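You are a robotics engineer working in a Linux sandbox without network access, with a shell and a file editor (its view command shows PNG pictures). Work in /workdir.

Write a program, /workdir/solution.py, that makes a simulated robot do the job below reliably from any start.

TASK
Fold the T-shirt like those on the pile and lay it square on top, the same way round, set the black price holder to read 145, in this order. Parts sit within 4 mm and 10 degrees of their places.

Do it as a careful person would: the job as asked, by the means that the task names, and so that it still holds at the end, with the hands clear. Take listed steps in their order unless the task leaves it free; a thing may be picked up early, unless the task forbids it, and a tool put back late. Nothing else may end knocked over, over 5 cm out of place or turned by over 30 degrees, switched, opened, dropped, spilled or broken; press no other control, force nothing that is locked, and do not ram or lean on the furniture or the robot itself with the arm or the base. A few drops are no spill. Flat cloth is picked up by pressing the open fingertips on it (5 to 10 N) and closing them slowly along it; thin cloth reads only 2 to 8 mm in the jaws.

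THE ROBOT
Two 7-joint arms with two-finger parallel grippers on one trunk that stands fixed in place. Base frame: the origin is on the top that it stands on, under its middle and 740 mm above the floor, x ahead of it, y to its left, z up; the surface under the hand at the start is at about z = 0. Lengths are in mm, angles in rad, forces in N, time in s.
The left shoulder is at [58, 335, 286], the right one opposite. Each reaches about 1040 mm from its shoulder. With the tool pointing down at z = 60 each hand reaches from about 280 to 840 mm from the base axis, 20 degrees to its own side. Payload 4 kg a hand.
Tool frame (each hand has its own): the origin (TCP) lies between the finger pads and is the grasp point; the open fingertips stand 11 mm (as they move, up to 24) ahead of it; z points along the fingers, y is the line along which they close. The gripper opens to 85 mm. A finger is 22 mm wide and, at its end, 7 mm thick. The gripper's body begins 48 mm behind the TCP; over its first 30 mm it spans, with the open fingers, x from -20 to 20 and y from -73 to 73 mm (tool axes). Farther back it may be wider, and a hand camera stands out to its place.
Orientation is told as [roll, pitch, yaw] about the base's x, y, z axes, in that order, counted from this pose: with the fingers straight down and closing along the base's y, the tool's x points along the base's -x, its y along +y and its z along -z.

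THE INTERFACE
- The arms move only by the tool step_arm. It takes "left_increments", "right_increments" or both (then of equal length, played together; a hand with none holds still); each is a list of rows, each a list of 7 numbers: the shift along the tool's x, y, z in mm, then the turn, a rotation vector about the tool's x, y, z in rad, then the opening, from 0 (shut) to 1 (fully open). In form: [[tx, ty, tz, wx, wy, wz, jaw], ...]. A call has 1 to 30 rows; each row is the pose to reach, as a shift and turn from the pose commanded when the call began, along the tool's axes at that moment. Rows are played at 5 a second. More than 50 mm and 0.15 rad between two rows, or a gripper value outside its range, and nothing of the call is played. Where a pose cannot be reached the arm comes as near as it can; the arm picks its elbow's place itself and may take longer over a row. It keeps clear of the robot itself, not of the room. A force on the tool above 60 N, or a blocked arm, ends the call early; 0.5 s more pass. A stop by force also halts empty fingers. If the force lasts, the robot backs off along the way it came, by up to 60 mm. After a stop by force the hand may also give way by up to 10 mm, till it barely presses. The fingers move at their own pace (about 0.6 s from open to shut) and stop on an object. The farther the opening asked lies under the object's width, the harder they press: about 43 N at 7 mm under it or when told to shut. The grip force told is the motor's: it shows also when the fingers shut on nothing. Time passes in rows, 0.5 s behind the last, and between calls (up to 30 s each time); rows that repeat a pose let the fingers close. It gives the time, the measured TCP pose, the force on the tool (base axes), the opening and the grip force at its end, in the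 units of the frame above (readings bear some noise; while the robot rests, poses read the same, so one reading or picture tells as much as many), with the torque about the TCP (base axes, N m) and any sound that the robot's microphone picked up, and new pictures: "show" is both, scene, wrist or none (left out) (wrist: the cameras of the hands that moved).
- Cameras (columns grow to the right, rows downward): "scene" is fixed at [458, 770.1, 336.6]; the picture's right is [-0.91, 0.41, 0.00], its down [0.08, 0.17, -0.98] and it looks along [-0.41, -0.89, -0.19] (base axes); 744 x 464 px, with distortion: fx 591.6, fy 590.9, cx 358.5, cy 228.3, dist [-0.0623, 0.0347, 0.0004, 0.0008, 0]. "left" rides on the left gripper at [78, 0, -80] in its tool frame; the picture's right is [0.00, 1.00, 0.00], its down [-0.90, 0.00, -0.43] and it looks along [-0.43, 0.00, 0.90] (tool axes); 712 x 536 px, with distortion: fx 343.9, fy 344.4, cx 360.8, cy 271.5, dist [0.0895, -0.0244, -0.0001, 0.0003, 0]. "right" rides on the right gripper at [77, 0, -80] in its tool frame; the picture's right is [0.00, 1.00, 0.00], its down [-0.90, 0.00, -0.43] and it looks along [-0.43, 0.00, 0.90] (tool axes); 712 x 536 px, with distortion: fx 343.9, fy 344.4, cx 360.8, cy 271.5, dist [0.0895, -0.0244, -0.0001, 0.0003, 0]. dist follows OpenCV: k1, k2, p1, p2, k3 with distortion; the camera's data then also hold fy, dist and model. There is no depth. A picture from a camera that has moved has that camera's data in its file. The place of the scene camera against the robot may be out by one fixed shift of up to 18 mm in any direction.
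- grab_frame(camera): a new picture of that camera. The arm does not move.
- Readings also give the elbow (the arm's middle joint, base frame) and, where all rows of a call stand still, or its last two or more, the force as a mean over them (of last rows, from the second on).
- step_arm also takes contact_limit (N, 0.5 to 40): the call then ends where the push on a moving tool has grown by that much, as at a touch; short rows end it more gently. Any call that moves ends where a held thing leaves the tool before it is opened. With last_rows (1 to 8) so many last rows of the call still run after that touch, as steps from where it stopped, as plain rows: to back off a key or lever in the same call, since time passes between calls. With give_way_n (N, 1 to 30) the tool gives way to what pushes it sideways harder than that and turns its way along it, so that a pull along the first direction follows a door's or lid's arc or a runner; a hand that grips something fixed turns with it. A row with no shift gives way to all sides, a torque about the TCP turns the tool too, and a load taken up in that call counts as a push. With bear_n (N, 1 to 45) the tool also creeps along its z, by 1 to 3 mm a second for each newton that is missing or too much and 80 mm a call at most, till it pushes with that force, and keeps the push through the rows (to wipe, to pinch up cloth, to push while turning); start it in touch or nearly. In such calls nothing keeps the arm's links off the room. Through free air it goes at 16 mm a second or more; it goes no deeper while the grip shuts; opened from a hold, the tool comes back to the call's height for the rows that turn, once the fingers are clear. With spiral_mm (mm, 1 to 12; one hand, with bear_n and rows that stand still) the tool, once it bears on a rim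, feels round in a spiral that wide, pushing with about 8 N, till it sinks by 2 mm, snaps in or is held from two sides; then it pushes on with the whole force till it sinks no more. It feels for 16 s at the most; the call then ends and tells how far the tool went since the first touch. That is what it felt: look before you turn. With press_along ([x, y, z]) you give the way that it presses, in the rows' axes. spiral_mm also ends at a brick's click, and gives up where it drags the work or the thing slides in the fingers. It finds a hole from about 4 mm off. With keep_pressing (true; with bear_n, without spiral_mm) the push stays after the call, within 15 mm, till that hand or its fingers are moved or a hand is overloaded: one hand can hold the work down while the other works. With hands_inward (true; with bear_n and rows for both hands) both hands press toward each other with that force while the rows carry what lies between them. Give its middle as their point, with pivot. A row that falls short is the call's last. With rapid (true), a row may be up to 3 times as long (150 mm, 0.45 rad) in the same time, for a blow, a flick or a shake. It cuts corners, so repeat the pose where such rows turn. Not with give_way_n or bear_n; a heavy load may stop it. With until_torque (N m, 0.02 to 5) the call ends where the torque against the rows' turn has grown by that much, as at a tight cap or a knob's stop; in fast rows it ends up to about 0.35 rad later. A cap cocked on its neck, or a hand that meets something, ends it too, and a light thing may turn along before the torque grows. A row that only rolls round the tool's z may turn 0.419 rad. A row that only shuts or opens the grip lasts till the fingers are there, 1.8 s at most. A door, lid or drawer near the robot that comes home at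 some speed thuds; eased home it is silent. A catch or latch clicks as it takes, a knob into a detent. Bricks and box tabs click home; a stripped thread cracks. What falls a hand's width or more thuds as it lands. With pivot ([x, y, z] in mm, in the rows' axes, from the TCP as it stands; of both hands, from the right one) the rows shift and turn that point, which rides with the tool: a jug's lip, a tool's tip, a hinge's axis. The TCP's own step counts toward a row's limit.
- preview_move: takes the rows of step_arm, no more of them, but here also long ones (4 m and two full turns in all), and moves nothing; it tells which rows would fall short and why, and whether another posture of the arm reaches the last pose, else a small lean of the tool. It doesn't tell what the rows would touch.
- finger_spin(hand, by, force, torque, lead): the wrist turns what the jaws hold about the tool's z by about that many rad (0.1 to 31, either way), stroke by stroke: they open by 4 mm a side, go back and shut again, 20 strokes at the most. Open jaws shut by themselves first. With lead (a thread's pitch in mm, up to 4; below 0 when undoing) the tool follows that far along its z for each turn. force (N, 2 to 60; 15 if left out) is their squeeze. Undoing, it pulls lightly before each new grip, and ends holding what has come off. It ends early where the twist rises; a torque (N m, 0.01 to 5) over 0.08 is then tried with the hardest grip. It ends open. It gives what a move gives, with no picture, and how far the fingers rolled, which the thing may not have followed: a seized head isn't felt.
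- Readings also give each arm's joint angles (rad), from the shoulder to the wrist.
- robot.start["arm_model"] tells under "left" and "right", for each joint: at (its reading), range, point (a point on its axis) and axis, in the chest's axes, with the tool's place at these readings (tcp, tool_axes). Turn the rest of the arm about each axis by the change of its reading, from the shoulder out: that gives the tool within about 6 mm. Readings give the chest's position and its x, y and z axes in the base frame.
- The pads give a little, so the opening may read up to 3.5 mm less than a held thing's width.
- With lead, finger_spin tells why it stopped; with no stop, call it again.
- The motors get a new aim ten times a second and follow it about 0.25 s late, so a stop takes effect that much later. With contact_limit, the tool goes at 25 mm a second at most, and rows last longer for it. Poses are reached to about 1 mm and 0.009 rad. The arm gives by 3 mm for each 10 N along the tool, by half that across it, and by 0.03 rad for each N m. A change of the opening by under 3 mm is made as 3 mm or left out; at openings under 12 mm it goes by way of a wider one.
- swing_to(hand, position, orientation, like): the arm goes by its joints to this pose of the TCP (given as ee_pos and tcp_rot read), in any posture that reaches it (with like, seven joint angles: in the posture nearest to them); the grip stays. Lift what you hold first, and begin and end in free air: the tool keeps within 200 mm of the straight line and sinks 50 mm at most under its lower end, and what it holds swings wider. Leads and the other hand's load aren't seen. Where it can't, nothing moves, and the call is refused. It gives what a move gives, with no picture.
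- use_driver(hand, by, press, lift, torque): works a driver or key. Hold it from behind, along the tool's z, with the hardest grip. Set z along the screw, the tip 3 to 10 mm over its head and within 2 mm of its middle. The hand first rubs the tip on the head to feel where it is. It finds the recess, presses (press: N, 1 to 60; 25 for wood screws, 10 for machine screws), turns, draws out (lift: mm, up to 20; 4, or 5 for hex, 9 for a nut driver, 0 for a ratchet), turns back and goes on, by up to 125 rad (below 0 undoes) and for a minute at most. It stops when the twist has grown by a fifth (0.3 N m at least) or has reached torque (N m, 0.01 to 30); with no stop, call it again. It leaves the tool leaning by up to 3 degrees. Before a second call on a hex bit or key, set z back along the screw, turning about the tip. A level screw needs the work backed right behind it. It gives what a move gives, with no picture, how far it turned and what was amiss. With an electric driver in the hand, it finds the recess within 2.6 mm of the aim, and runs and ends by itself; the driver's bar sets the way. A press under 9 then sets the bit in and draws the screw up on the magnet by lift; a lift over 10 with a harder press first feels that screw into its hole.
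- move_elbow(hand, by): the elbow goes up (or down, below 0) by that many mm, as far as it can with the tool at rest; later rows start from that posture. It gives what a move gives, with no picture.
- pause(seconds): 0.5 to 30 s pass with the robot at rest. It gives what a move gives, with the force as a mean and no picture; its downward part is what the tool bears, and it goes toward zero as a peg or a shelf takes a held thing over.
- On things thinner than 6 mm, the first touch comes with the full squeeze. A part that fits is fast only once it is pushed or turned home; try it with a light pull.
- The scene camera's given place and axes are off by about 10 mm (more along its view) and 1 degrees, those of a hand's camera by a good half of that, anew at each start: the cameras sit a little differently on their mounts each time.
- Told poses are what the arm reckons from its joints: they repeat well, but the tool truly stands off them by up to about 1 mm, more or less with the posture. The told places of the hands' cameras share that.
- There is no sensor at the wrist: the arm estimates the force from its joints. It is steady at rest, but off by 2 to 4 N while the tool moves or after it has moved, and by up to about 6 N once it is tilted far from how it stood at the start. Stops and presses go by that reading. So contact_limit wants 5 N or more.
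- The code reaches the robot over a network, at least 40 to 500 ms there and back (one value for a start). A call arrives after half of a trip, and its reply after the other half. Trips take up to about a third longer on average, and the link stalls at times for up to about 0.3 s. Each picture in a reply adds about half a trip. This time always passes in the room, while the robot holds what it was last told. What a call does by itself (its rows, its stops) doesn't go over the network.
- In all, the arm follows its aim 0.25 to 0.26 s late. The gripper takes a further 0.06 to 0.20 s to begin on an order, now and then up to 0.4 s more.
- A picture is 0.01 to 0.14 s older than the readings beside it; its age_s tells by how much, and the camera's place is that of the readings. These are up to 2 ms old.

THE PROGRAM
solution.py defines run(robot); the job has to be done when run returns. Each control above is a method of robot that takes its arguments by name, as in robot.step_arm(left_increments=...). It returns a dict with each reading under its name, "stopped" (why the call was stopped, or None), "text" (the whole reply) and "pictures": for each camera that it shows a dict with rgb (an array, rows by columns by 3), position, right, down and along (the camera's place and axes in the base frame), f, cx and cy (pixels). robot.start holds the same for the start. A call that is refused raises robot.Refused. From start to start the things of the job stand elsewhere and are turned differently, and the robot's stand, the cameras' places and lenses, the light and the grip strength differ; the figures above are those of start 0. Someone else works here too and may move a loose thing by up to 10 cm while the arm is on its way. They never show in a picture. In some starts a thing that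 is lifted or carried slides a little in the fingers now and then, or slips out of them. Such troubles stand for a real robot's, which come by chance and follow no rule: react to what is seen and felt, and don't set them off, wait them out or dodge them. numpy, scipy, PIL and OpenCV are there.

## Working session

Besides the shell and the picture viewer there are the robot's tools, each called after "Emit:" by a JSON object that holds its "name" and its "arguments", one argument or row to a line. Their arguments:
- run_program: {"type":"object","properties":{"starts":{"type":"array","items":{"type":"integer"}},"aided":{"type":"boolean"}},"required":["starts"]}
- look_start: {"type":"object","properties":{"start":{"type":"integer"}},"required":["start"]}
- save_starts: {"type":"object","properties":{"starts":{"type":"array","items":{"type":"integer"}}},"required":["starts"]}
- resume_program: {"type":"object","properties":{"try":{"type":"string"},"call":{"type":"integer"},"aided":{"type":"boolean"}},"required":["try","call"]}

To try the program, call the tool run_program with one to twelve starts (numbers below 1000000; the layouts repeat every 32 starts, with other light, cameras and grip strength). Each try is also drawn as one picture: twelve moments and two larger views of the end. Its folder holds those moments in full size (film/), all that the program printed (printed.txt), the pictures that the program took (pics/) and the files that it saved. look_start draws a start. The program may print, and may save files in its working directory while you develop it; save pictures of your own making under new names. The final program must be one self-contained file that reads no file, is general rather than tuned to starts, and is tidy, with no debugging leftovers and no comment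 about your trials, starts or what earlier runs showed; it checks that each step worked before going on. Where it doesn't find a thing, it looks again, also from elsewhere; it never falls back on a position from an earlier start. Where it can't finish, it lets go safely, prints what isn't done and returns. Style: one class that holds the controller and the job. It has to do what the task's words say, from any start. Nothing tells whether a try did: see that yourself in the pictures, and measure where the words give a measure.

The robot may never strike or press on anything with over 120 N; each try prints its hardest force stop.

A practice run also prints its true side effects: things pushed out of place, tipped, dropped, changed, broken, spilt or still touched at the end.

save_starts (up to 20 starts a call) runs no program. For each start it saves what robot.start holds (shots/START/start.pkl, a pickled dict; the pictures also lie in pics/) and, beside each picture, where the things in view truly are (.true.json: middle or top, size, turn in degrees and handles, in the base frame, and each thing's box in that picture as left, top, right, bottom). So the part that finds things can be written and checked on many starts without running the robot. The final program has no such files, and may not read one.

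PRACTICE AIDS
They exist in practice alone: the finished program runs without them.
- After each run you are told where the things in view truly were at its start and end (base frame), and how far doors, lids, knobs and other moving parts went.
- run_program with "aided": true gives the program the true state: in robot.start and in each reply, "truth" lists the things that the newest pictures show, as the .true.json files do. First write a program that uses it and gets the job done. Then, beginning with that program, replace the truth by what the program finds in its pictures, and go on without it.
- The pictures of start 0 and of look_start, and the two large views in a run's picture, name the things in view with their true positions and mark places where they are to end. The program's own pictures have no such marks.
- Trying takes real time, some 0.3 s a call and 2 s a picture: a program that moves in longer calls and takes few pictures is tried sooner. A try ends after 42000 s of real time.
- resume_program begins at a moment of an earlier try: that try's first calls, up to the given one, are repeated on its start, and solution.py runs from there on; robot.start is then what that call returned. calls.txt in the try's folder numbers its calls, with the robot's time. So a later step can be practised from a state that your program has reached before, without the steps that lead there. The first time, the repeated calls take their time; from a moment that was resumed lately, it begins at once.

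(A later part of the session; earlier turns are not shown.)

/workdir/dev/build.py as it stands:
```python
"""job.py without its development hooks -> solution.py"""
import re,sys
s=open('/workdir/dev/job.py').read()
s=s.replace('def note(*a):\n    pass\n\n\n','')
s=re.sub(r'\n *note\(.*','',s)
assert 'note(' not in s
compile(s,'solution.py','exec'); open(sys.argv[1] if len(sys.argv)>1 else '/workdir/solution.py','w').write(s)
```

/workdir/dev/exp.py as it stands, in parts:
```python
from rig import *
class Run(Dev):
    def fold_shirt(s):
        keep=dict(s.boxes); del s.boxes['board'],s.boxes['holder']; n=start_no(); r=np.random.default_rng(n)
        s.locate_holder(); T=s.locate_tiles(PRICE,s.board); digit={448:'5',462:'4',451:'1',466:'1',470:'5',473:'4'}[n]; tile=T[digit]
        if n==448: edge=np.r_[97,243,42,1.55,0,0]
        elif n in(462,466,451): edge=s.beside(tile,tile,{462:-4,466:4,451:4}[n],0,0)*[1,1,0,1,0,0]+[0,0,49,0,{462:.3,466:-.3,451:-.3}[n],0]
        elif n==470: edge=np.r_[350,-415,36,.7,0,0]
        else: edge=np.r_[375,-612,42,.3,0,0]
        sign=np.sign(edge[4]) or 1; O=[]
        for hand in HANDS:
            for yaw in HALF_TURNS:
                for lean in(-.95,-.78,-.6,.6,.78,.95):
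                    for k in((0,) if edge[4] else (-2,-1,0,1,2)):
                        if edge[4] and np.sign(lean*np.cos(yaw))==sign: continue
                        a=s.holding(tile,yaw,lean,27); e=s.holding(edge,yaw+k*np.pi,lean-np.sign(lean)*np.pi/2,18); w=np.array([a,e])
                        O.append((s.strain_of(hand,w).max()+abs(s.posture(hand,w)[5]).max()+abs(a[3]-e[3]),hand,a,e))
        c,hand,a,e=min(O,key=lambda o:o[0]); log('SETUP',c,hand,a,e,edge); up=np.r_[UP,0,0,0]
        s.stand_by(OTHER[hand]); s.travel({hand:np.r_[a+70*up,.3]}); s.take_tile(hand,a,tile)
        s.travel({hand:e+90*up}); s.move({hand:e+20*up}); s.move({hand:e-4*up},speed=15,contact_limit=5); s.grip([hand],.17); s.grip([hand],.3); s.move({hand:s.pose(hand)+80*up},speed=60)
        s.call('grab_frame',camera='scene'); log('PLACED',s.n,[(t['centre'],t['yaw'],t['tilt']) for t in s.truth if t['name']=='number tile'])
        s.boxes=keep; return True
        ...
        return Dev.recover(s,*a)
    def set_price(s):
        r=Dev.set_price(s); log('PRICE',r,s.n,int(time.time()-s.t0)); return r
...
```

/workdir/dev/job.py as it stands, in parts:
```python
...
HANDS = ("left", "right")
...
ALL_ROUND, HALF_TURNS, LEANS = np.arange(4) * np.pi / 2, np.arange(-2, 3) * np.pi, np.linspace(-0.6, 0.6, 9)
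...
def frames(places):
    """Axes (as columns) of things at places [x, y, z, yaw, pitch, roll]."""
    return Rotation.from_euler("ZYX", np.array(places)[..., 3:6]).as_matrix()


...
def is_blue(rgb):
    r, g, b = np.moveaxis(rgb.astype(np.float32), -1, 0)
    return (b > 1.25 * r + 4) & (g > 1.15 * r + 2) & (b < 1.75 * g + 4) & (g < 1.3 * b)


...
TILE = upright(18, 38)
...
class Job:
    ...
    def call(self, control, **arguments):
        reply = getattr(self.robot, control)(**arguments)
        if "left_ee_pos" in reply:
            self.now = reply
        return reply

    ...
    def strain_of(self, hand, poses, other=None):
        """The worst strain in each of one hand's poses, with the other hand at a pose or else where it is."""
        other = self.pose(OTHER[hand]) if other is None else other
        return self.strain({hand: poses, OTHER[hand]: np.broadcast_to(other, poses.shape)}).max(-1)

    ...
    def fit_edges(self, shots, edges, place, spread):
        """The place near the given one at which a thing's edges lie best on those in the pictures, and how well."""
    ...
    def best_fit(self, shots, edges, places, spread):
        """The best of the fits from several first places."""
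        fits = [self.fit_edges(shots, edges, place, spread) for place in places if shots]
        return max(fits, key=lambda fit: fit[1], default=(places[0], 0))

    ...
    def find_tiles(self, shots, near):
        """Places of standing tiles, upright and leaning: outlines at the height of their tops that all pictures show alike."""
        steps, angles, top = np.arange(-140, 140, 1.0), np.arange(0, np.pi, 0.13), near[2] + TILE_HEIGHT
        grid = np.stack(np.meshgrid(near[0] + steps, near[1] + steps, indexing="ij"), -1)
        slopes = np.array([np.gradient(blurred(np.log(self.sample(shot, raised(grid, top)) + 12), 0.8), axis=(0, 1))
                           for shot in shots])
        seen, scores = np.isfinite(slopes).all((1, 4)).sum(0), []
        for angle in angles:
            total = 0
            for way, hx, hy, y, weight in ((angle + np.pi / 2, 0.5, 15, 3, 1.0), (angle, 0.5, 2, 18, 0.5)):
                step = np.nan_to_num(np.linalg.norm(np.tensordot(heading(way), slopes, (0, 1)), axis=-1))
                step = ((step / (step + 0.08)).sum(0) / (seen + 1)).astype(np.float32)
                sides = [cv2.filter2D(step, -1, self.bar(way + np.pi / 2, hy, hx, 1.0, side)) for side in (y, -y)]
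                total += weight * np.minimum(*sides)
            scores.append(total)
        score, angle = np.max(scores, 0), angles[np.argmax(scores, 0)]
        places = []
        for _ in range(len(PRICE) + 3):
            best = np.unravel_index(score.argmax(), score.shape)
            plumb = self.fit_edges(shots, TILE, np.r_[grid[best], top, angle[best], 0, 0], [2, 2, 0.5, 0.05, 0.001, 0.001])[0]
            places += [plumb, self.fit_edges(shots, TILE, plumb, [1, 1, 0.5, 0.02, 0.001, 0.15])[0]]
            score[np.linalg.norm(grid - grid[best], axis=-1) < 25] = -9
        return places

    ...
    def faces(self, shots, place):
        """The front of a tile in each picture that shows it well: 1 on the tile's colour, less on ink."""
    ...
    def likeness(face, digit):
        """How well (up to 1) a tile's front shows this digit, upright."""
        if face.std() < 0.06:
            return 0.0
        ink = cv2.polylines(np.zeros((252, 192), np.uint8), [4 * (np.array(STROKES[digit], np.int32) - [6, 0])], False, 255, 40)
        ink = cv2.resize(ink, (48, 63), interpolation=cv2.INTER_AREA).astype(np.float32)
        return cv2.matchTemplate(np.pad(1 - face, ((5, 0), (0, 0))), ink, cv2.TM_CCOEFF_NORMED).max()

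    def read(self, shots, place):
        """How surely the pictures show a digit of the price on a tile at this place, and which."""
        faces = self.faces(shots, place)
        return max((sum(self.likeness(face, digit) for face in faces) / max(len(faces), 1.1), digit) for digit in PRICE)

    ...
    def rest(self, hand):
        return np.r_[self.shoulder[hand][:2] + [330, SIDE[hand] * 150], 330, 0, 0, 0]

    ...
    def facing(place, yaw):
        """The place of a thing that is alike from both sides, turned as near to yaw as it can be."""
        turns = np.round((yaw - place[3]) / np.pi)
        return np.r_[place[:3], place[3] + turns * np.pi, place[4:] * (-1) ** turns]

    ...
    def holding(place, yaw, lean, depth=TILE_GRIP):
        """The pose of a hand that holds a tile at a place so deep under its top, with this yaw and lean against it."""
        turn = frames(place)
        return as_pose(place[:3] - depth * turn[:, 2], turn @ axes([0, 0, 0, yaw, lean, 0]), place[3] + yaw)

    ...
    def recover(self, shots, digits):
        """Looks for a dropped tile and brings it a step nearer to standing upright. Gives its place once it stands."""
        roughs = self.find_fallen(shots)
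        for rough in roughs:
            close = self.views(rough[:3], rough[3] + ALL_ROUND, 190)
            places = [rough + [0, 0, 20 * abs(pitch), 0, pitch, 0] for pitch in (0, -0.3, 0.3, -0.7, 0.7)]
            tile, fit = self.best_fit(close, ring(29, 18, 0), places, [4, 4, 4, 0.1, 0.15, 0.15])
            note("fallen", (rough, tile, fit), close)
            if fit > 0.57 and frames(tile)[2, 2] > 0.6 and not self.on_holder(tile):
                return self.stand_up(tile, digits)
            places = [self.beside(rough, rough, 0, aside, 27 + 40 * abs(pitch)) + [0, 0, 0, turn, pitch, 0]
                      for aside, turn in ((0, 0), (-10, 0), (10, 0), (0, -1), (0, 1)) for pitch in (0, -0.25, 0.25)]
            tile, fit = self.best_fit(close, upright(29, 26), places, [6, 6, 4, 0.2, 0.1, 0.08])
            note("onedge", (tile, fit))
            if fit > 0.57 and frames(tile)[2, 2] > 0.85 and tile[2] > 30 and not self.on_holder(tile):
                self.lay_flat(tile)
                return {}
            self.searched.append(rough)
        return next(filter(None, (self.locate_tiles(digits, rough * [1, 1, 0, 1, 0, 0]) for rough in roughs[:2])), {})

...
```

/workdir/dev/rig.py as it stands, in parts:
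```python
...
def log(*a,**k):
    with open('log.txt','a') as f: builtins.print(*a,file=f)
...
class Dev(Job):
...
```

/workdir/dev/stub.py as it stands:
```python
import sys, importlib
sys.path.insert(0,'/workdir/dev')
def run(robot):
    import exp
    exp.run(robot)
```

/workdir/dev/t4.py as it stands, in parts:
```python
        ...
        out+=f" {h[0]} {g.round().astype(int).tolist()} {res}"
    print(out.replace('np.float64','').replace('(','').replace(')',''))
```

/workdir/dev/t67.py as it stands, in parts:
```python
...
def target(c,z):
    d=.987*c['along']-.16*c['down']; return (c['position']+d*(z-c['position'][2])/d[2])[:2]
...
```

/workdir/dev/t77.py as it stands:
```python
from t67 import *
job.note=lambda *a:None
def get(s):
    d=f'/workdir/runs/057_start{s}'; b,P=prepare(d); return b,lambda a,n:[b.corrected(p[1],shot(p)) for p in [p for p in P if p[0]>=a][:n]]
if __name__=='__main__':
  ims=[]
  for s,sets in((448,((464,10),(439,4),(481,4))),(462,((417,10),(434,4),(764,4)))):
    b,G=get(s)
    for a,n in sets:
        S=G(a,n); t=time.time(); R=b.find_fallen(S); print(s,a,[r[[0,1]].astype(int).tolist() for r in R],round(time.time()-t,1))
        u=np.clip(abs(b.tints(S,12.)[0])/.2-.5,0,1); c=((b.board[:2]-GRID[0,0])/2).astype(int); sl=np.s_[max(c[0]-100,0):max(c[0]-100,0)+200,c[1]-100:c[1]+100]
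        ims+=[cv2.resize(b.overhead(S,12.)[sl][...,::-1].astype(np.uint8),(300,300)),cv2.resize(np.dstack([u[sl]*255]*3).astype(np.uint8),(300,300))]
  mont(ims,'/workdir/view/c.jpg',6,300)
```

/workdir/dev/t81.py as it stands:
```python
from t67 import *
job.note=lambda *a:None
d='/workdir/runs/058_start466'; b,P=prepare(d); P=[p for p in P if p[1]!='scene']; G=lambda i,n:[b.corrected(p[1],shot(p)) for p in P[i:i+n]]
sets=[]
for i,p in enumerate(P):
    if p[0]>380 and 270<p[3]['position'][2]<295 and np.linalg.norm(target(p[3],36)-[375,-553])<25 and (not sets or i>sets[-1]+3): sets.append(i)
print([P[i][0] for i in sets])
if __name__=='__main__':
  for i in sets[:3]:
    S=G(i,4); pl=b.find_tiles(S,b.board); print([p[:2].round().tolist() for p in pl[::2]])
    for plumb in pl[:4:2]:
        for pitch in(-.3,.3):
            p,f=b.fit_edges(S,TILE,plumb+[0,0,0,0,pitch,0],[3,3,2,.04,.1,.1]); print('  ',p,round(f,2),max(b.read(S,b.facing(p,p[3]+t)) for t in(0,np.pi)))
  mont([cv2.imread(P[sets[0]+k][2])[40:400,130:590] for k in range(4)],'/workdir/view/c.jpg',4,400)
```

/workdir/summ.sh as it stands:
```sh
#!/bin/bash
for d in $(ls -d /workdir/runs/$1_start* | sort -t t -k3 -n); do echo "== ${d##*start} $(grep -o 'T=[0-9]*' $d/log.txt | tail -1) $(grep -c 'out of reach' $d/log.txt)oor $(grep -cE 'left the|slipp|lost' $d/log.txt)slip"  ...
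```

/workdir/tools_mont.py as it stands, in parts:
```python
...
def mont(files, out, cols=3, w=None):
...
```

View /workdir/view/c.jpg

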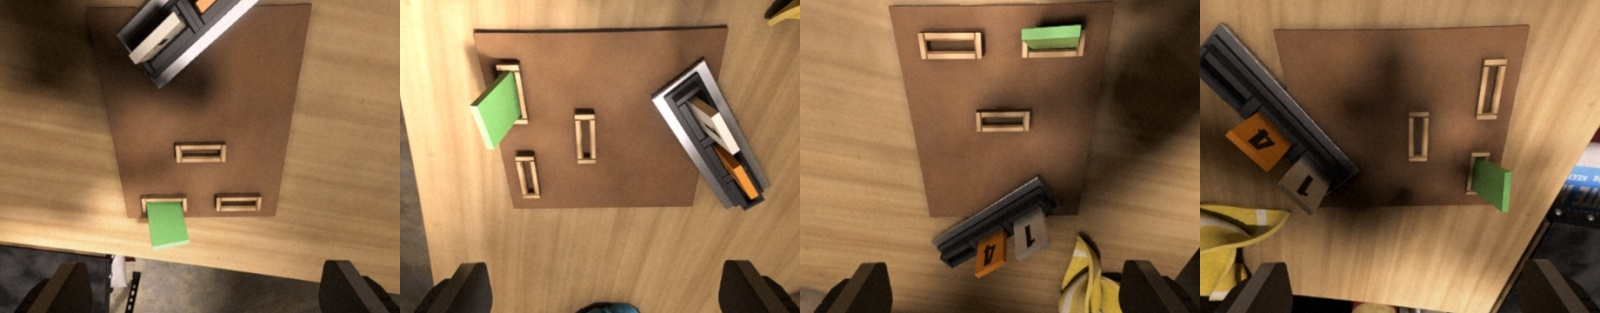

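```bash
cd /workdir/dev && grep -n -E "^(READ|TILES|SEATED|INHAND|SOUND)" ../runs/058_start466/log.txt | sed 's/np.float32//g; s/np.float64//g; s/array//g; s/  */ /g' | cut -c1-200 | sed -n '3,22p'; cat > t82.py <<'EOF'
from t81 import *
i=sets[0]; S=G(i,4); F=G(i+4,6); print([(P[i+4+k][0],target(P[i+4+k][3],40).round()) for k in range(6)])
pl=b.find_tiles(S,b.board)[4:6]; ims=[]
for p in pl+[b.fit_edges(S,TILE,pl[1],[2,2,2,.05,.15,.1])[0]]:
    q=b.facing(p,1.8); print(q,b.read(S+F,q),[round(float(b.likeness(f,'5')),2) for f in b.faces(S+F,q)])
    ims+=[cv2.resize(np.dstack([f*255]*3).astype(np.uint8),(120,148)) for f in b.faces(S+F,q)]
mont(ims,'/workdir/view/c.jpg',9,120)
EOF
python3 t82.py
```

```text
138:READ [((0.94), '4', [390.0, -551.0]), ((0.94), '4', [390.0, -551.0]), ((0.93), '5', [456.0, -578.0]), ((0.92), '5', [456.0, -578.0]), ((0.18), '1', [241.0, -652.0])]
139:TILES {'5': ([ 456.34, -577.89, 64.96, 1.77, 0. , -0. ]), '4': ([ 389.96, -550.63, 65.06, 1.77, 0. , -0.01])}
155:INHAND [-1.3 -0.1 31.7] 139.0 3 6.0
160:SOUND (0.0, 0.0, ([0.21, 0.06, 3.25]))
205:READ [((0.94), '5', [457.0, -578.0]), ((0.94), '5', [457.0, -578.0]), (0.0, '5', [457.0, -578.0]), (0.0, '5', [457.0, -578.0])]
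223:READ [((0.94), '5', [457.0, -578.0]), ((0.94), '5', [457.0, -578.0]), ((0.0), '5', [457.0, -578.0]), ((0.0), '5', [457.0, -578.0])]
224:TILES {'5': ([ 456.62, -577.96, 64.8 , 1.76, 0. , -0. ])}
283:READ [((0.71), '4', [468.0, -566.0]), ((0.42), '4', [467.0, -566.0]), ((0.01), '5', [468.0, -566.0]), (0.0, '5', [467.0, -566.0])]
297:READ [((0.71), '4', [468.0, -566.0]), ((0.42), '4', [467.0, -566.0]), ((0.05), '5', [467.0, -566.0]), ((-0.0), '5', [468.0, -566.0])]
307:SEATED {'1': ((0.12220942), '1'), '4': ((0.9455419), '4'), '5': ((0.032425616), '4')}
351:READ [((0.71), '4', [467.0, -566.0]), ((0.46), '4', [467.0, -565.0]), ((0.32), '4', [241.0, -651.0]), ((0.15), '1', [242.0, -651.0]), (0.0, '5', [242.0, -651.0])]
365:READ [((0.71), '4', [467.0, -566.0]), ((0.46), '4', [467.0, -565.0]), ((0.32), '4', [241.0, -651.0]), ((0.15), '1', [242.0, -651.0]), ((0.04), '5', [467.0, -565.0])]
408:TILES {}
450:READ [((0.71), '4', [468.0, -566.0]), ((0.39), '4', [468.0, -566.0]), ((0.28), '4', [238.0, -654.0]), ((0.08), '1', [239.0, -653.0]), (0.0, '5', [239.0, -653.0])]
462:READ [((0.71), '4', [468.0, -566.0]), ((0.39), '4', [468.0, -566.0]), ((0.28), '4', [238.0, -654.0]), ((0.08), '1', [239.0, -653.0]), (0.0, '5', [239.0, -653.0])]
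478:SEATED {'1': ((0.078573965), '5'), '4': ((0.94049644), '4'), '5': ((0.043668013), '4')}
512:READ [((0.71), '4', [468.0, -566.0]), ((0.42), '4', [468.0, -566.0]), (0.0, '5', [468.0, -566.0]), ((-0.01), '5', [468.0, -566.0])]
521:READ [((0.71), '4', [468.0, -566.0]), ((0.42), '4', [468.0, -566.0]), ((0.04), '4', [468.0, -566.0]), ((-0.01), '5', [468.0, -566.0])]
577:READ [((0.46), '1', [471.0, -217.0]), ((0.44), '4', [382.0, -234.0]), ((0.43), '1', [471.0, -217.0]), ((0.42), '4', [382.0, -233.0]), ((0.22), '4', [381.0, -161.0])]
585:READ [((0.46), '1', [471.0, -217.0]), ((0.43), '1', [471.0, -217.0]), ((0.39), '4', [382.0, -233.0]), ((0.38), '4', [382.0, -234.0]), ((0.24), '4', [389.0, -214.0])]
[494, 542, 661, 708, 826, 873]
[(503, array([ 547., -543.])), (506, array([ 549., -541.])), (508, array([ 548., -540.])), (511, array([ 389., -591.])), (513, array([ 388., -591.])), (515, array([ 388., -593.]))]
[ 468.   -566.03   65.56    1.87    0.      0.  ] (np.float32(0.45188293), '4') [0.41, 0.43, 0.31]
[ 468.12 -566.19   65.26    1.88    0.01    0.19] (np.float32(0.7092345), '4') [0.64, 0.7, 0.63]
[ 467.84 -565.62   65.93    1.83    0.21    0.23] (np.float32(0.9215886), '5') [0.93, 0.92, 0.92]
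```

```bash
cd /workdir/dev && python3 - <<'EOF'
s=open('job.py').read()
def rep(a,b):
    global s
    assert s.count(a)==1,(s.count(a),a)
    s=s.replace(a,b)
rep('''            places += [plumb, self.fit_edges(shots, TILE, plumb, [1, 1, 0.5, 0.02, 0.001, 0.15])[0]]
''','''            leaning = self.fit_edges(shots, TILE, plumb, [1, 1, 0.5, 0.02, 0.001, 0.15])[0]
            askew = self.fit_edges(shots, TILE, leaning, [2, 2, 2, 0.05, 0.15, 0.1])[0]
            places += [plumb, leaning, askew] if abs(askew[4]) > 0.08 else [plumb, leaning]
''')
rep("Places of standing tiles, upright and leaning: outlines","Places of standing tiles, plumb or tilted: outlines")
rep("if fit > 0.57 and frames(tile)[2, 2] > 0.85 and tile[2] > 30 and not","if fit > 0.49 and frames(tile)[2, 2] > 0.85 and 31 < tile[2] < 57 and not")
open('job.py','w').write(s)
e=open('exp.py').read()
e=e.replace("from rig import *","import sys, final\nsys.modules['job']=final\nfrom rig import *")
e=e.replace("digit={448:'5',462:'4',451:'1',466:'1',470:'5',473:'4'}[n]","digit={448:'4',462:'4',474:'5',466:'1',470:'5',477:'1'}[n]").replace("n in(462,466,451)","n in(462,466,474)").replace("451:4","474:-4").replace("451:-.3","474:.3").replace("edge=np.r_[375,-612,42,.3,0,0]","edge=np.r_[370,-470,42,2.3,0,0]").replace("s.rec>4","s.rec>3")
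e=e.replace("    def set_price(s):","""    def best_fit(s,shots,edges,*a):
        r=Dev.best_fit(s,shots,edges,*a); log('FIT',len(edges),len(shots),r[0],round(r[1],2)); return r
    def shift_tile(s,*a):
        r=Dev.shift_tile(s,*a); log('SHIFT',a[0],a[1],a[3],r); return r
    def set_price(s):""")
open('exp.py','w').write(e)
EOF
python3 build.py final.py && awk 'length>130' final.py | wc -l && python3 -c "
import exp; print(exp.Job.__module__)" && cat > t83.py <<'EOF'
from t77 import *
b,G=get(448); b.boxes.pop('board'); b.boxes.pop('holder'); b.pose=lambda h:b.rest(h); s=b
tile=np.r_[124,157,64,4.69,0,0]
for edge in(np.r_[97,243,42,1.55,0,0],np.r_[105,235,42,1.55,0,0]):
    O=[]
    for hand in HANDS:
        for yaw in HALF_TURNS:
            for lean in(-.95,-.78,-.6,.6,.78,.95):
                for k in(-2,-1,0,1,2):
                    a=s.holding(tile,yaw,lean,27); e=s.holding(edge,yaw+k*np.pi,lean-np.sign(lean)*np.pi/2,18); w=np.array([a,e]); O.append((s.strain_of(hand,w).max(),hand,a,e))
    print(min(O,key=lambda o:o[0]))
for a in(319,358,404): print([(p[:2].round().tolist(),p[4:].round(2).tolist()) for p in b.find_tiles(G(a,4),b.board) if abs(p[4])>.08])
EOF
python3 t83.py; cp stub.py ../solution.py
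```

```text
0
final
(np.float64(71.25198948037514), 'right', array([124.  , 157.  ,  37.  ,  -1.59,   0.78,   0.  ]), array([ 97.  , 243.  ,  24.  ,  -1.59,  -0.79,   0.  ]))
(np.float64(71.25198948037514), 'right', array([124.  , 157.  ,  37.  ,  -1.59,   0.78,   0.  ]), array([105.  , 235.  ,  24.  ,  -1.59,  -0.79,   0.  ]))
[([173.0, 95.0], [0.19, 0.21]), ([212.0, 86.0], [-0.1, -0.34]), ([38.0, 17.0], [-0.09, 0.28])]
[([240.0, 84.0], [0.16, -0.31]), ([39.0, 30.0], [0.08, 0.02])]
[([38.0, 17.0], [-0.11, 0.24])]
```

```bash
cd /workdir/dev && python3 - <<'EOF'
e=open('exp.py').read()
e=e.replace("if n==448: edge=np.r_[97,243,42,1.55,0,0]","if n==448: edge=np.r_[420,-60,36,1.55,0,0]")
e=e.replace("        s.call('grab_frame',camera='scene')","""        if n==448: s.shift_tile('right',s.holding(edge,-np.pi,-.6,16),s.holding(np.r_[97,243,41,1.55,0,0],-np.pi,-.6,16),6,20)
        s.call('grab_frame',camera='scene')""")
open('exp.py','w').write(e)
EOF
sed -i 's/for edge in(.*/for edge in(np.r_[420,-60,36,1.55,0,0],):/; /^for a in(319/d' t83.py && python3 t83.py && python3 -c "import exp"
```

```text
(np.float64(0.0), 'right', array([124.  , 157.  ,  37.  ,  -1.59,  -0.6 ,  -0.  ]), array([420.  , -60.  ,  18.  ,  -1.59,   0.97,  -0.  ]))
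```

Emit:
{"name": "run_program", "arguments": {
  "starts": [448,466,470,474,477],
  "aided": true
}}

```text
start 448: the program ran to its end; ended at 868 s after 359 calls; force stops 0; side effects: none; picture: runs/059_start448/film.png
truly, at the start (base frame, mm): blue t-shirt middle [204.0, -200.0, 35.0], its own corners (two of the hem, then the upper outer ends) [[248.0, -207.0, 1.0], [198.0, -227.0, 2.0], [88.0, -209.0, 1.0], [244.0, -142.0, 1.0]], the middle of its top edge [175.0, -199.0, 56.0], 18% lying open; price holder middle [205.0, 76.0, 18.0], turned 169.0 degrees; number tile middle [63.0, 117.0, 35.0], turned -91.0 degrees; number tile middle [124.0, 157.0, 35.0], turned -91.0 degrees; number tile middle [64.0, 197.0, 35.0], turned -91.0 degrees; facecloth middle [346.0, 330.0, 24.0], its own corners [[325.0, 398.0, 18.0], [381.0, 343.0, 3.0], [414.0, 380.0, 9.0], [230.0, 263.0, 13.0]], 21% lying open; blue narrow plug middle [627.0, 177.0, 12.0], turned -90.0 degrees; first lead board middle [606.0, 130.0, 3.0], turned -90.0 degrees; orange round plug middle [629.0, 55.0, 12.0], turned -90.0 degrees; green narrow plug middle [627.0, 116.0, 12.0], turned -90.0 degrees; number board middle [139.0, 156.0, 8.0], turned -91.0 degrees
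truly, at the end (base frame, mm): blue t-shirt middle [204.0, -200.0, 35.0], its own corners (two of the hem, then the upper outer ends) [[248.0, -207.0, 1.0], [198.0, -227.0, 2.0], [88.0, -209.0, 1.0], [244.0, -142.0, 1.0]], the middle of its top edge [175.0, -199.0, 56.0], 18% lying open; price holder middle [206.0, 76.0, 18.0], turned 169.0 degrees; number tile middle [160.0, 84.0, 47.0], turned -11.0 degrees; number tile middle [206.0, 75.0, 46.0], turned -11.0 degrees; number tile middle [254.0, 66.0, 45.0], turned -11.0 degrees; folded t-shirt middle [215.0, -550.0, 58.0], turned -103.0 degrees; facecloth middle [346.0, 330.0, 24.0], its own corners [[325.0, 398.0, 18.0], [381.0, 343.0, 3.0], [414.0, 380.0, 9.0], [230.0, 263.0, 13.0]], 21% lying open; folded t-shirt middle [212.0, -549.0, 37.0], turned -103.0 degrees; folded t-shirt middle [218.0, -559.0, 16.0], turned -104.0 degrees; yellow lead middle [567.0, -501.0, 9.0]; red lead middle [567.0, -562.0, 9.0]; shirt board middle [216.0, -552.0, 3.0], turned -103.0 degrees; white lead middle [567.0, -622.0, 9.0]; second lead board middle [606.0, -565.0, 3.0], turned -90.0 degrees; red narrow plug middle [627.0, -579.0, 12.0], turned -90.0 degrees; brown duster middle [306.0, -747.0, 12.0], its own corners [[270.0, -687.0, 3.0], [261.0, -704.0, 5.0], [242.0, -706.0, 3.0], [258.0, -692.0, 20.0]], 30% lying open

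start 466: the program ran to its end; ended at 1321 s after 578 calls; force stops 0; side effects: none; picture: runs/059_start466/film.png
truly, at the start (base frame, mm): blue t-shirt middle [322.0, -200.0, 35.0], its own corners (two of the hem, then the upper outer ends) [[366.0, -207.0, 1.0], [316.0, -227.0, 2.0], [206.0, -210.0, 1.0], [362.0, -142.0, 1.0]], the middle of its top edge [292.0, -199.0, 56.0], 18% lying open; price holder middle [265.0, -563.0, 17.0], turned 139.0 degrees; number tile middle [440.0, -498.0, 35.0], turned 102.0 degrees; number tile middle [389.0, -550.0, 35.0], turned 102.0 degrees; number tile middle [456.0, -576.0, 35.0], turned 102.0 degrees; number board middle [375.0, -553.0, 8.0], turned 102.0 degrees; folded t-shirt middle [323.0, 132.0, 58.0], turned 78.0 degrees; folded t-shirt middle [326.0, 131.0, 37.0], turned 79.0 degrees; folded t-shirt middle [320.0, 142.0, 16.0], turned 77.0 degrees; shirt board middle [322.0, 134.0, 3.0], turned 78.0 degrees; facecloth middle [154.0, -730.0, 24.0], its own corners [[175.0, -798.0, 18.0], [119.0, -743.0, 3.0], [85.0, -780.0, 9.0], [270.0, -663.0, 13.0]], 21% lying open
truly, at the end (base frame, mm): blue t-shirt middle [322.0, -200.0, 35.0], its own corners (two of the hem, then the upper outer ends) [[366.0, -207.0, 1.0], [316.0, -227.0, 2.0], [206.0, -210.0, 1.0], [362.0, -142.0, 1.0]], the middle of its top edge [292.0, -200.0, 56.0], 18% lying open; price holder middle [265.0, -562.0, 17.0], turned 139.0 degrees; number tile middle [503.0, -285.0, 3.0], turned -64.0 degrees; number tile middle [263.0, -562.0, 45.0], turned 139.0 degrees; number tile middle [227.0, -530.0, 43.0], turned 139.0 degrees; number board middle [375.0, -553.0, 8.0], turned 102.0 degrees; brown duster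 middle [194.0, 347.0, 12.0], its own corners [[230.0, 286.0, 3.0], [239.0, 303.0, 5.0], [258.0, 306.0, 3.0], [242.0, 292.0, 20.0]], 30% lying open

start 470: the program ran to its end; ended at 914 s after 364 calls; force stops 0; side effects: none; picture: runs/059_start470/film.png
truly, at the start (base frame, mm): blue t-shirt middle [322.0, -200.0, 35.0], its own corners (two of the hem, then the upper outer ends) [[366.0, -207.0, 1.0], [316.0, -227.0, 2.0], [206.0, -210.0, 1.0], [362.0, -142.0, 1.0]], the middle of its top edge [292.0, -199.0, 56.0], 18% lying open; price holder middle [258.0, -573.0, 18.0], turned -44.0 degrees; number tile middle [425.0, -524.0, 35.0], turned 87.0 degrees; number tile middle [364.0, -561.0, 35.0], turned 87.0 degrees; number tile middle [422.0, -604.0, 35.0], turned 87.0 degrees; number board middle [349.0, -561.0, 8.0], turned 87.0 degrees; folded t-shirt middle [359.0, 130.0, 58.0], turned 116.0 degrees; folded t-shirt middle [363.0, 131.0, 37.0], turned 117.0 degrees; folded t-shirt middle [354.0, 136.0, 16.0], turned 115.0 degrees; shirt board middle [357.0, 130.0, 3.0], turned 116.0 degrees; facecloth middle [154.0, -730.0, 24.0], its own corners [[175.0, -798.0, 18.0], [119.0, -743.0, 3.0], [85.0, -780.0, 9.0], [270.0, -663.0, 13.0]], 21% lying open
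truly, at the end (base frame, mm): blue t-shirt middle [322.0, -200.0, 35.0], its own corners (two of the hem, then the upper outer ends) [[366.0, -207.0, 1.0], [316.0, -227.0, 2.0], [206.0, -210.0, 1.0], [362.0, -142.0, 1.0]], the middle of its top edge [292.0, -200.0, 56.0], 18% lying open; price holder middle [259.0, -573.0, 18.0], turned -44.0 degrees; number tile middle [292.0, -606.0, 48.0], turned 136.0 degrees; number tile middle [254.0, -575.0, 45.0], turned 136.0 degrees; number tile middle [221.0, -541.0, 44.0], turned 136.0 degrees; number board middle [349.0, -561.0, 8.0], turned 87.0 degrees; brown duster middle [194.0, 347.0, 12.0], its own corners [[230.0, 286.0, 3.0], [239.0, 303.0, 5.0], [258.0, 306.0, 3.0], [242.0, 292.0, 20.0]], 30% lying open

start 474: the program ran to its end; ended at 840 s after 340 calls; force stops 0; side effects: none; picture: runs/059_start474/film.png
truly, at the start (base frame, mm): blue t-shirt middle [318.0, -203.0, 32.0], its own corners (two of the hem, then the upper outer ends) [[314.0, -124.0, 1.0], [323.0, -196.0, 1.0], [220.0, -252.0, 1.0], [395.0, -148.0, 1.0]], the middle of its top edge [296.0, -287.0, 5.0], 20% lying open; price holder middle [270.0, -513.0, 17.0], turned -119.0 degrees; number tile middle [447.0, -525.0, 35.0], turned 87.0 degrees; number tile middle [385.0, -561.0, 35.0], turned 87.0 degrees; number tile middle [442.0, -604.0, 35.0], turned 87.0 degrees; folded t-shirt middle [374.0, 99.0, 58.0], turned 107.0 degrees; number board middle [370.0, -560.0, 8.0], turned 87.0 degrees; folded t-shirt middle [377.0, 99.0, 37.0], turned 108.0 degrees; folded t-shirt middle [367.0, 99.0, 16.0], turned 106.0 degrees; shirt board middle [372.0, 100.0, 3.0], turned 107.0 degrees
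truly, at the end (base frame, mm): blue t-shirt middle [318.0, -203.0, 32.0], its own corners (two of the hem, then the upper outer ends) [[314.0, -124.0, 1.0], [323.0, -196.0, 1.0], [220.0, -252.0, 1.0], [395.0, -148.0, 1.0]], the middle of its top edge [296.0, -287.0, 5.0], 20% lying open; price holder middle [270.0, -513.0, 17.0], turned -120.0 degrees; number tile middle [242.0, -552.0, 43.0], turned 60.0 degrees; number tile middle [264.0, -512.0, 45.0], turned 60.0 degrees; number tile middle [290.0, -470.0, 47.0], turned 61.0 degrees; number board middle [370.0, -560.0, 8.0], turned 86.0 degrees; brown duster middle [194.0, 347.0, 12.0], its own corners [[230.0, 287.0, 3.0], [239.0, 304.0, 5.0], [258.0, 306.0, 3.0], [242.0, 292.0, 20.0]], 30% lying open

start 477: the program ran to its end; ended at 1041 s after 427 calls; force stops 0; side effects: none; picture: runs/059_start477/film.png
truly, at the start (base frame, mm): blue t-shirt middle [322.0, -200.0, 35.0], its own corners (two of the hem, then the upper outer ends) [[366.0, -207.0, 1.0], [316.0, -227.0, 2.0], [206.0, -210.0, 1.0], [362.0, -142.0, 1.0]], the middle of its top edge [292.0, -199.0, 56.0], 18% lying open; price holder middle [262.0, -549.0, 17.0], turned -52.0 degrees; number tile middle [437.0, -492.0, 35.0], turned 95.0 degrees; number tile middle [381.0, -538.0, 35.0], turned 95.0 degrees; number tile middle [444.0, -572.0, 35.0], turned 95.0 degrees; folded t-shirt middle [386.0, 81.0, 58.0], turned 74.0 degrees; folded t-shirt middle [390.0, 79.0, 37.0], turned 75.0 degrees; folded t-shirt middle [384.0, 88.0, 16.0], turned 73.0 degrees; number board middle [366.0, -539.0, 8.0], turned 95.0 degrees; shirt board middle [385.0, 82.0, 3.0], turned 74.0 degrees
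truly, at the end (base frame, mm): blue t-shirt middle [322.0, -200.0, 35.0], its own corners (two of the hem, then the upper outer ends) [[366.0, -207.0, 1.0], [316.0, -227.0, 2.0], [206.0, -210.0, 1.0], [362.0, -142.0, 1.0]], the middle of its top edge [292.0, -199.0, 56.0], 18% lying open; price holder middle [262.0, -549.0, 17.0], turned -52.0 degrees; number tile middle [288.0, -587.0, 48.0], turned 128.0 degrees; number tile middle [258.0, -550.0, 45.0], turned 128.0 degrees; number tile middle [229.0, -512.0, 43.0], turned 128.0 degrees; number board middle [366.0, -539.0, 8.0], turned 95.0 degrees; brown duster middle [194.0, 347.0, 12.0], its own corners [[230.0, 286.0, 3.0], [239.0, 303.0, 5.0], [258.0, 306.0, 3.0], [242.0, 292.0, 20.0]], 30% lying open
```

```bash
cd /workdir; cp dev/final.py solution.py; for s in 448 470 474 477; do echo "== $s"; grep -E "^(PLACED|PRICE|Stopped|Not)" runs/059_start$s/log.txt | cut -c1-170; grep ^SHIFT runs/059_start$s/log.txt | awk '{printf "%s:%s ", $(NF-1), $NF}'; echo; done; echo == 466; grep -n -E "^(PLACED|SHIFT|PRICE|Stopped|Not|FIT (4|12) )" runs/059_start466/log.txt | sed 's/  */ /g' | cut -c1-130
```

```text
== 448
PLACED 70 [([63.0, 117.0, 35.0], -91.0, 0), ([118.0, 236.0, 9.0], -1.0, 90), ([58.0, 197.0, 35.0], -91.0, 14)]
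PRICE True 353 1021
6:True 36:True 36:True 36:True 36:True 
== 470
PLACED 56 [([425.0, -524.0, 35.0], 87.0, 0), ([364.0, -561.0, 35.0], 87.0, 0), ([348.0, -417.0, 18.0], 40.0, 90)]
PRICE True 363 1170
6:True 36:True 36:True 
== 474
PLACED 55 [([447.0, -524.0, 35.0], 87.0, 0), ([385.0, -561.0, 35.0], 87.0, 0), ([441.0, -612.0, 31.0], 87.0, 73)]
PRICE True 339 1140
6:True 36:True 36:True 
== 477
PLACED 58 [([375.0, -474.0, 24.0], -169.0, 90), ([381.0, -538.0, 35.0], 95.0, 0), ([444.0, -572.0, 35.0], 95.0, 0)]
PRICE True 426 1291
6:True 36:False 58:False 36:False 36:False 36:True 36:True 
== 466
16:FIT 4 10 [ 374.4 -552.83 7.66 1.77 0. 0. ] 0.27
88:PLACED 55 [([439.0, -492.0, 31.0], 102.0, 74), ([389.0, -550.0, 35.0], 102.0, 0), ([456.0, -576.0, 35.0], 102.0, 0)]
325:FIT 4 10 [ 375.21 -553.25 7.63 1.78 0. 0. ] 0.26
376:FIT 4 4 [ 445.88 -502.19 7.38 1.8 -0.36 -1.16] 0.49
377:FIT 12 4 [ 440.32 -496.6 48.34 1.78 -0.28 -0.01] 0.69
401:SHIFT right [ 439.53 -492.22 32.97 -1.36 0.02 0.01] 6 True
482:FIT 4 10 [ 375.04 -552.67 7.84 1.78 0. 0. ] 0.26
517:FIT 4 4 [ 473.76 -228.98 6.16 0.17 0.01 -0.01] 0.75
530:SHIFT right [ 473.68 -229.08 -5.84 0.17 -0.01 -0.01] 36 False
539:SHIFT right [ 473.68 -229.08 -5.84 1.74 -0.01 0.01] 58 False
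547:SHIFT right [ 497.35 -225.13 -6.03 0.17 -0.01 -0.01] 36 False
555:SHIFT right [ 450.01 -233.03 -5.65 0.17 -0.01 -0.01] 36 False
598:FIT 4 10 [ 374.91 -552.72 7.75 1.78 0. 0. ] 0.27
632:FIT 4 4 [ 464.11 -223.82 6.56 2.58 -0.01 0.01] 0.78
645:SHIFT right [ 463.96 -223.87 -5.44 -0.57 -0.01 -0.01] 36 True
660:SHIFT right [ 465.25 -210.55 8.58 2.17 0.96 0. ] 36 True
695:SHIFT right [ 470.74 -218.61 20.15 2.17 0.96 0. ] 36 True
708:SHIFT right [ 465.25 -210.55 8.58 2.17 0.96 0. ] 36 True
777:FIT 4 10 [ 375.09 -553.04 7.73 1.78 0. 0. ] 0.26
787:Stopped: enough
788:Not done: the holder does not read 145
```

```bash
cd /workdir && sed -n '518,555p;634,645p;696,730p' runs/059_start466/log.txt | sed 's/  */ /g; s/ T=[0-9]*//' | grep -v grab | cut -c1-190; echo; grep -B9 -m1 "36 False" runs/059_start477/log.txt | sed 's/  */ /g; s/ T=[0-9]*//' | cut -c1-190
```

```text
[329] step t=769.8 l[390,480,330][-0.0,-0.0,0.0]F[-1,-2,0]g85.2 r[474,-229,85][0.16,-0.0,-0.01]F[-2,0,-1]g45.2 
[330] step t=770.8 r[474,-230,24][0.17,-0.02,-0.01]F[-1,-1,-1]g45.2 
[331] step t=773.2 r[473,-229,-2][0.17,-0.01,-0.0]F[-1,1,0]g45.2 stopped in row 8 (right hand): the force on the tool changed by as much as was asked; the commanded pose now lies on the row'
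[332] step t=774.0 r[473,-229,0][0.17,-0.01,-0.0]F[0,1,0]g45.2 
[333] step t=775.2 r[473,-229,0][0.17,-0.01,-0.0]F[0,1,0]g36.0 
[334] step t=777.3 r[473,-229,104][0.17,-0.01,-0.0]F[-1,1,-1]g36.0 
[335] step t=779.9 l[390,480,330][-0.0,-0.0,0.0]F[-1,-2,0]g85.2 r[470,-217,113][-0.98,0.0,0.0]F[-2,1,-1]g36.0 
[336] swin t=782.6 r[470,-217,114][-0.98,0.0,-0.0]F[0,0,-1]g36.0 
[337] step t=783.8 r[470,-218,32][-0.97,-0.0,-0.0]F[-1,0,-1]g26.4 stopped in row 2 (right hand): the held thing left the tool; the commanded pose is now the measured one stopped in row 2 (ri
[338] step t=786.7 r[470,-217,6][-0.98,0.0,-0.0]F[0,0,0]g26.4 stopped in row 10 (right hand): the force on the tool changed by as much as was asked; the commanded pose now lies on the row's 
[339] step t=788.0 r[470,-217,6][-0.98,0.0,0.0]F[0,0,-1]g44.4 
[340] step t=789.6 r[470,-218,86][-0.98,0.0,0.0]F[0,2,-1]g44.4 
SHIFT right [ 473.68 -229.08 -5.84 0.17 -0.01 -0.01] 36 False
[341] step t=795.3 l[390,480,330][-0.0,-0.0,0.0]F[-1,-1,0]g85.2 r[474,-229,84][1.74,-0.0,0.01]F[0,1,-1]g66.4 
[342] swin t=798.0 r[474,-229,84][1.74,-0.01,0.01]F[0,1,-2]g66.4 
[343] step t=799.0 r[473,-230,24][1.74,-0.01,0.01]F[-1,0,-1]g66.4 
[344] step t=801.5 r[474,-229,-1][1.74,-0.01,0.01]F[-1,0,1]g66.4 stopped in row 8 (right hand): the force on the tool changed by as much as was asked; the commanded pose now lies on the row'
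[345] step t=802.3 r[474,-229,1][1.74,-0.01,0.01]F[-1,1,-1]g66.4 
[346] step t=803.3 r[476,-229,3][1.74,-0.01,0.0]F[0,1,5]g48.4 
[347] step t=805.1 r[475,-229,3][1.74,-0.01,0.01]F[0,0,0]g66.4 
[348] step t=806.8 r[475,-229,82][1.74,-0.01,0.0]F[0,0,-1]g66.4 
SHIFT right [ 473.68 -229.08 -5.84 1.74 -0.01 0.01] 58 False
[349] step t=810.1 l[390,480,330][-0.0,-0.0,0.0]F[-1,-1,0]g85.2 r[497,-225,83][0.16,-0.01,-0.0]F[-1,1,0]g44.4 
[350] step t=811.1 r[497,-226,24][0.16,-0.0,-0.01]F[0,1,0]g44.4 
[351] step t=813.5 r[497,-225,-2][0.17,-0.01,-0.01]F[0,1,0]g44.4 stopped in row 8 (right hand): the force on the tool changed by as much as was asked; the commanded pose now lies on the row'
[352] step t=814.3 r[498,-226,0][0.17,-0.0,-0.01]F[0,1,0]g44.4 
[353] step t=815.5 r[498,-226,0][0.17,-0.0,-0.01]F[0,1,0]g26.4 
[354] step t=816.7 r[498,-226,0][0.17,-0.0,-0.01]F[0,1,0]g44.4 
[355] step t=818.4 r[498,-226,81][0.17,-0.0,-0.01]F[1,0,0]g44.4 
SHIFT right [ 497.35 -225.13 -6.03 0.17 -0.01 -0.01] 36 False
[356] step t=819.5 l[390,480,330][-0.0,-0.0,0.0]F[-1,-1,0]g85.2 r[450,-233,84][0.16,-0.0,-0.01]F[-1,1,0]g44.4 
[357] step t=820.5 r[450,-233,24][0.16,-0.01,-0.01]F[0,2,-1]g44.4 
[358] step t=822.7 r[450,-233,4][0.16,-0.01,-0.0]F[0,1,0]g44.4 stopped in row 8 (right hand): the force on the tool changed by as much as was asked; the commanded pose now lies on the row's 
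[359] step t=823.5 r[450,-233,6][0.16,-0.01,-0.0]F[0,1,0]g44.4 
[360] step t=824.6 r[450,-233,6][0.17,-0.01,-0.0]F[0,1,0]g26.4 
[361] step t=825.7 r[450,-233,6][0.17,-0.01,-0.0]F[0,2,0]g44.4 
[362] step t=827.3 r[450,-233,86][0.17,-0.01,-0.0]F[0,1,0]g44.4 
SHIFT right [ 450.01 -233.03 -5.65 0.17 -0.01 -0.01] 36 False
[436] swin t=1007.0 r[465,-224,85][-0.57,-0.01,-0.01]F[0,0,-1]g45.2 
[437] step t=1008.0 r[463,-224,24][-0.56,-0.01,-0.01]F[0,1,0]g45.2 
[438] step t=1010.9 r[465,-224,-2][-0.57,-0.01,-0.0]F[-1,0,0]g43.6 stopped in row 8 (right hand): the force on the tool changed by as much as was asked; the commanded pose now lies on the ro
[439] step t=1011.8 r[465,-224,0][-0.57,-0.01,-0.01]F[-1,0,0]g44.0 
[440] step t=1012.8 r[464,-224,0][-0.57,-0.01,-0.01]F[-1,0,1]g36.0 
[441] step t=1014.9 r[464,-224,105][-0.57,-0.01,-0.01]F[0,1,-1]g36.0 
[442] step t=1016.3 l[389,481,332][0.01,0.0,0.0]F[0,-2,-1]g85.2 r[469,-217,112][-0.97,0.0,-0.0]F[0,0,-1]g36.0 
[443] step t=1017.4 r[471,-217,34][-0.97,-0.01,0.0]F[-2,0,-1]g36.0 
[444] step t=1020.2 r[469,-218,3][-0.97,0.0,0.0]F[-1,-1,-1]g36.0 
[445] step t=1021.2 r[469,-218,3][-0.97,0.0,0.0]F[-1,-1,-1]g44.0 
[446] step t=1022.9 r[470,-217,84][-0.97,0.0,0.0]F[0,0,-1]g44.0 
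SHIFT right [ 463.96 -223.87 -5.44 -0.57 -0.01 -0.01] 36 True
[493] step t=1127.6 l[389,480,332][0.01,0.0,0.0]F[0,-2,-1]g85.2 r[465,-211,99][2.17,0.96,-0.0]F[2,0,-1]g72.0 
[494] swin t=1129.4 r[465,-210,99][2.17,0.96,0.0]F[0,0,-1]g72.0 
[495] step t=1130.4 r[466,-211,38][2.16,0.96,0.0]F[2,0,-1]g72.0 
[496] step t=1132.6 r[466,-210,9][2.17,0.96,-0.0]F[2,0,-1]g72.0 
[497] step t=1133.9 r[466,-210,9][2.17,0.96,-0.0]F[2,0,-1]g36.0 
[498] step t=1135.9 r[465,-211,118][2.17,0.96,-0.0]F[2,1,-1]g36.0 
[499] step t=1139.2 l[389,481,332][0.01,0.0,0.0]F[0,-1,-1]g85.2 r[467,-213,121][2.17,-0.61,0.0]F[0,1,-1]g36.0 
[500] swin t=1141.6 r[467,-213,120][2.17,-0.61,0.0]F[0,1,-2]g36.0 
[501] step t=1142.7 r[468,-214,40][2.17,-0.62,-0.0]F[-1,1,-1]g36.0 
[502] step t=1145.0 r[468,-213,21][2.17,-0.61,-0.0]F[0,2,-1]g36.0 stopped in row 9 (right hand): the force on the tool changed by as much as was asked; the commanded pose now lies on the row
[503] step t=1146.3 r[468,-213,21][2.17,-0.62,-0.0]F[0,2,-2]g72.0 
[504] step t=1147.9 r[467,-214,102][2.17,-0.61,-0.0]F[0,2,-1]g72.0 
SHIFT right [ 465.25 -210.55 8.58 2.17 0.96 0. ] 36 True
[505] step t=1149.9 l[389,481,332][0.01,0.0,0.0]F[0,-1,-1]g85.2 r[465,-197,184][1.84,-0.15,0.0]F[-1,1,-1]g84.0 
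[507] step t=1153.4 l[389,481,332][0.01,0.0,0.0]F[0,-1,-1]g85.2 r[490,-212,183][0.26,-0.16,-0.0]F[0,1,0]g84.0 
[509] step t=1156.8 l[389,481,332][0.01,0.0,0.0]F[0,-1,-1]g85.2 r[475,-238,184][-1.31,-0.15,0.0]F[1,0,-1]g84.0 
ODD right [0.656, 0.349, 0.857, 1.951, -0.611, 0.995, -2.356] [ 458.35 -252.93 179.53 -2.87 -0.15 -0.2 ] [182.0, -245.9, 680.0]
[511] step t=1160.6 l[389,481,332][0.01,0.0,0.0]F[0,-1,-1]g85.2 r[458,-253,180][-2.87,-0.15,-0.2]F[-2,0,0]g84.0 
[512] swin t=1163.6 r[458,-253,181][-2.88,-0.15,-0.2]F[0,1,-1]g84.0 
ODD right [0.016, 0.642, -0.709, 1.677, 0.457, 1.197, -0.267] [ 426.1 -167.37 131.55 -5.67 -0.19 -0.03] [309.2, -333.3, 625.2]
[514] step t=1180.8 l[389,480,332][0.01,0.0,0.0]F[0,-1,-1]g85.2 r[426,-167,132][-5.67,-0.19,-0.03]F[0,0,-1]g84.0 
[515] step t=1182.4 l[389,481,332][0.01,0.0,0.0]F[0,-1,-1]g85.2 r[420,-153,124][1.19,-0.2,0.0]F[-1,1,-1]g84.0 
[516] swin t=1185.3 r[421,-154,124][1.19,-0.2,0.0]F[-1,0,-1]g84.0 
[518] step t=1188.0 l[389,481,332][0.01,0.0,0.0]F[0,-1,-1]g85.2 r[425,-153,123][2.19,-0.2,0.0]F[-1,0,-1]g84.0 
[520] step t=1190.6 l[389,481,332][0.01,0.0,0.0]F[0,-1,-1]g85.2 r[427,-150,124][3.19,-0.21,0.0]F[0,0,0]g84.0 
[522] step t=1196.5 l[389,481,332][0.01,0.0,0.0]F[0,-1,-1]g85.2 r[472,-219,102][0.6,-0.01,0.01]F[-1,0,-1]g25.2 
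[523] step t=1197.3 r[471,-218,69][0.61,0.0,0.0]F[0,0,0]g25.2 
[524] step t=1199.5 r[472,-219,32][0.6,-0.0,0.01]F[0,1,-1]g25.2 

[274] step t=696.7 r[480,-264,1][0.75,0.0,0.02]F[0,1,0]g36.0 
[275] step t=698.9 r[480,-265,105][0.75,-0.0,0.01]F[0,1,-1]g36.0 
ODD right [0.789, 0.59, 0.902, 1.89, -0.569, 0.942, -0.682] [ 469.3 -256.2 111.5 -1.07 0. 0. ] [233.9, -167.1, 633.1]
[276] step t=702.7 l[390,480,330][-0.0,0.0,0.0]F[1,0,1]g84.7 r[469,-256,112][-1.07,0.0,0.0]F[0,3,-2]g25.9 stopped in row 15 (right hand): the held thing left the tool; the commanded pose is 
[277] swin t=705.9 r[470,-256,113][-1.06,-0.0,-0.0]F[1,2,0]g25.9 
[278] step t=707.1 r[471,-256,32][-1.07,-0.0,0.0]F[0,1,1]g25.9 
[279] step t=709.8 r[470,-256,4][-1.06,0.0,-0.0]F[-1,3,-2]g25.9 
[280] step t=710.9 r[470,-256,4][-1.06,0.0,-0.0]F[-1,3,-2]g44.1 
[281] step t=712.7 r[470,-256,84][-1.06,0.0,-0.0]F[-1,0,-1]g44.1 
SHIFT right [ 479.72 -264.94 -6.05 0.75 0. 0.02] 36 False
```

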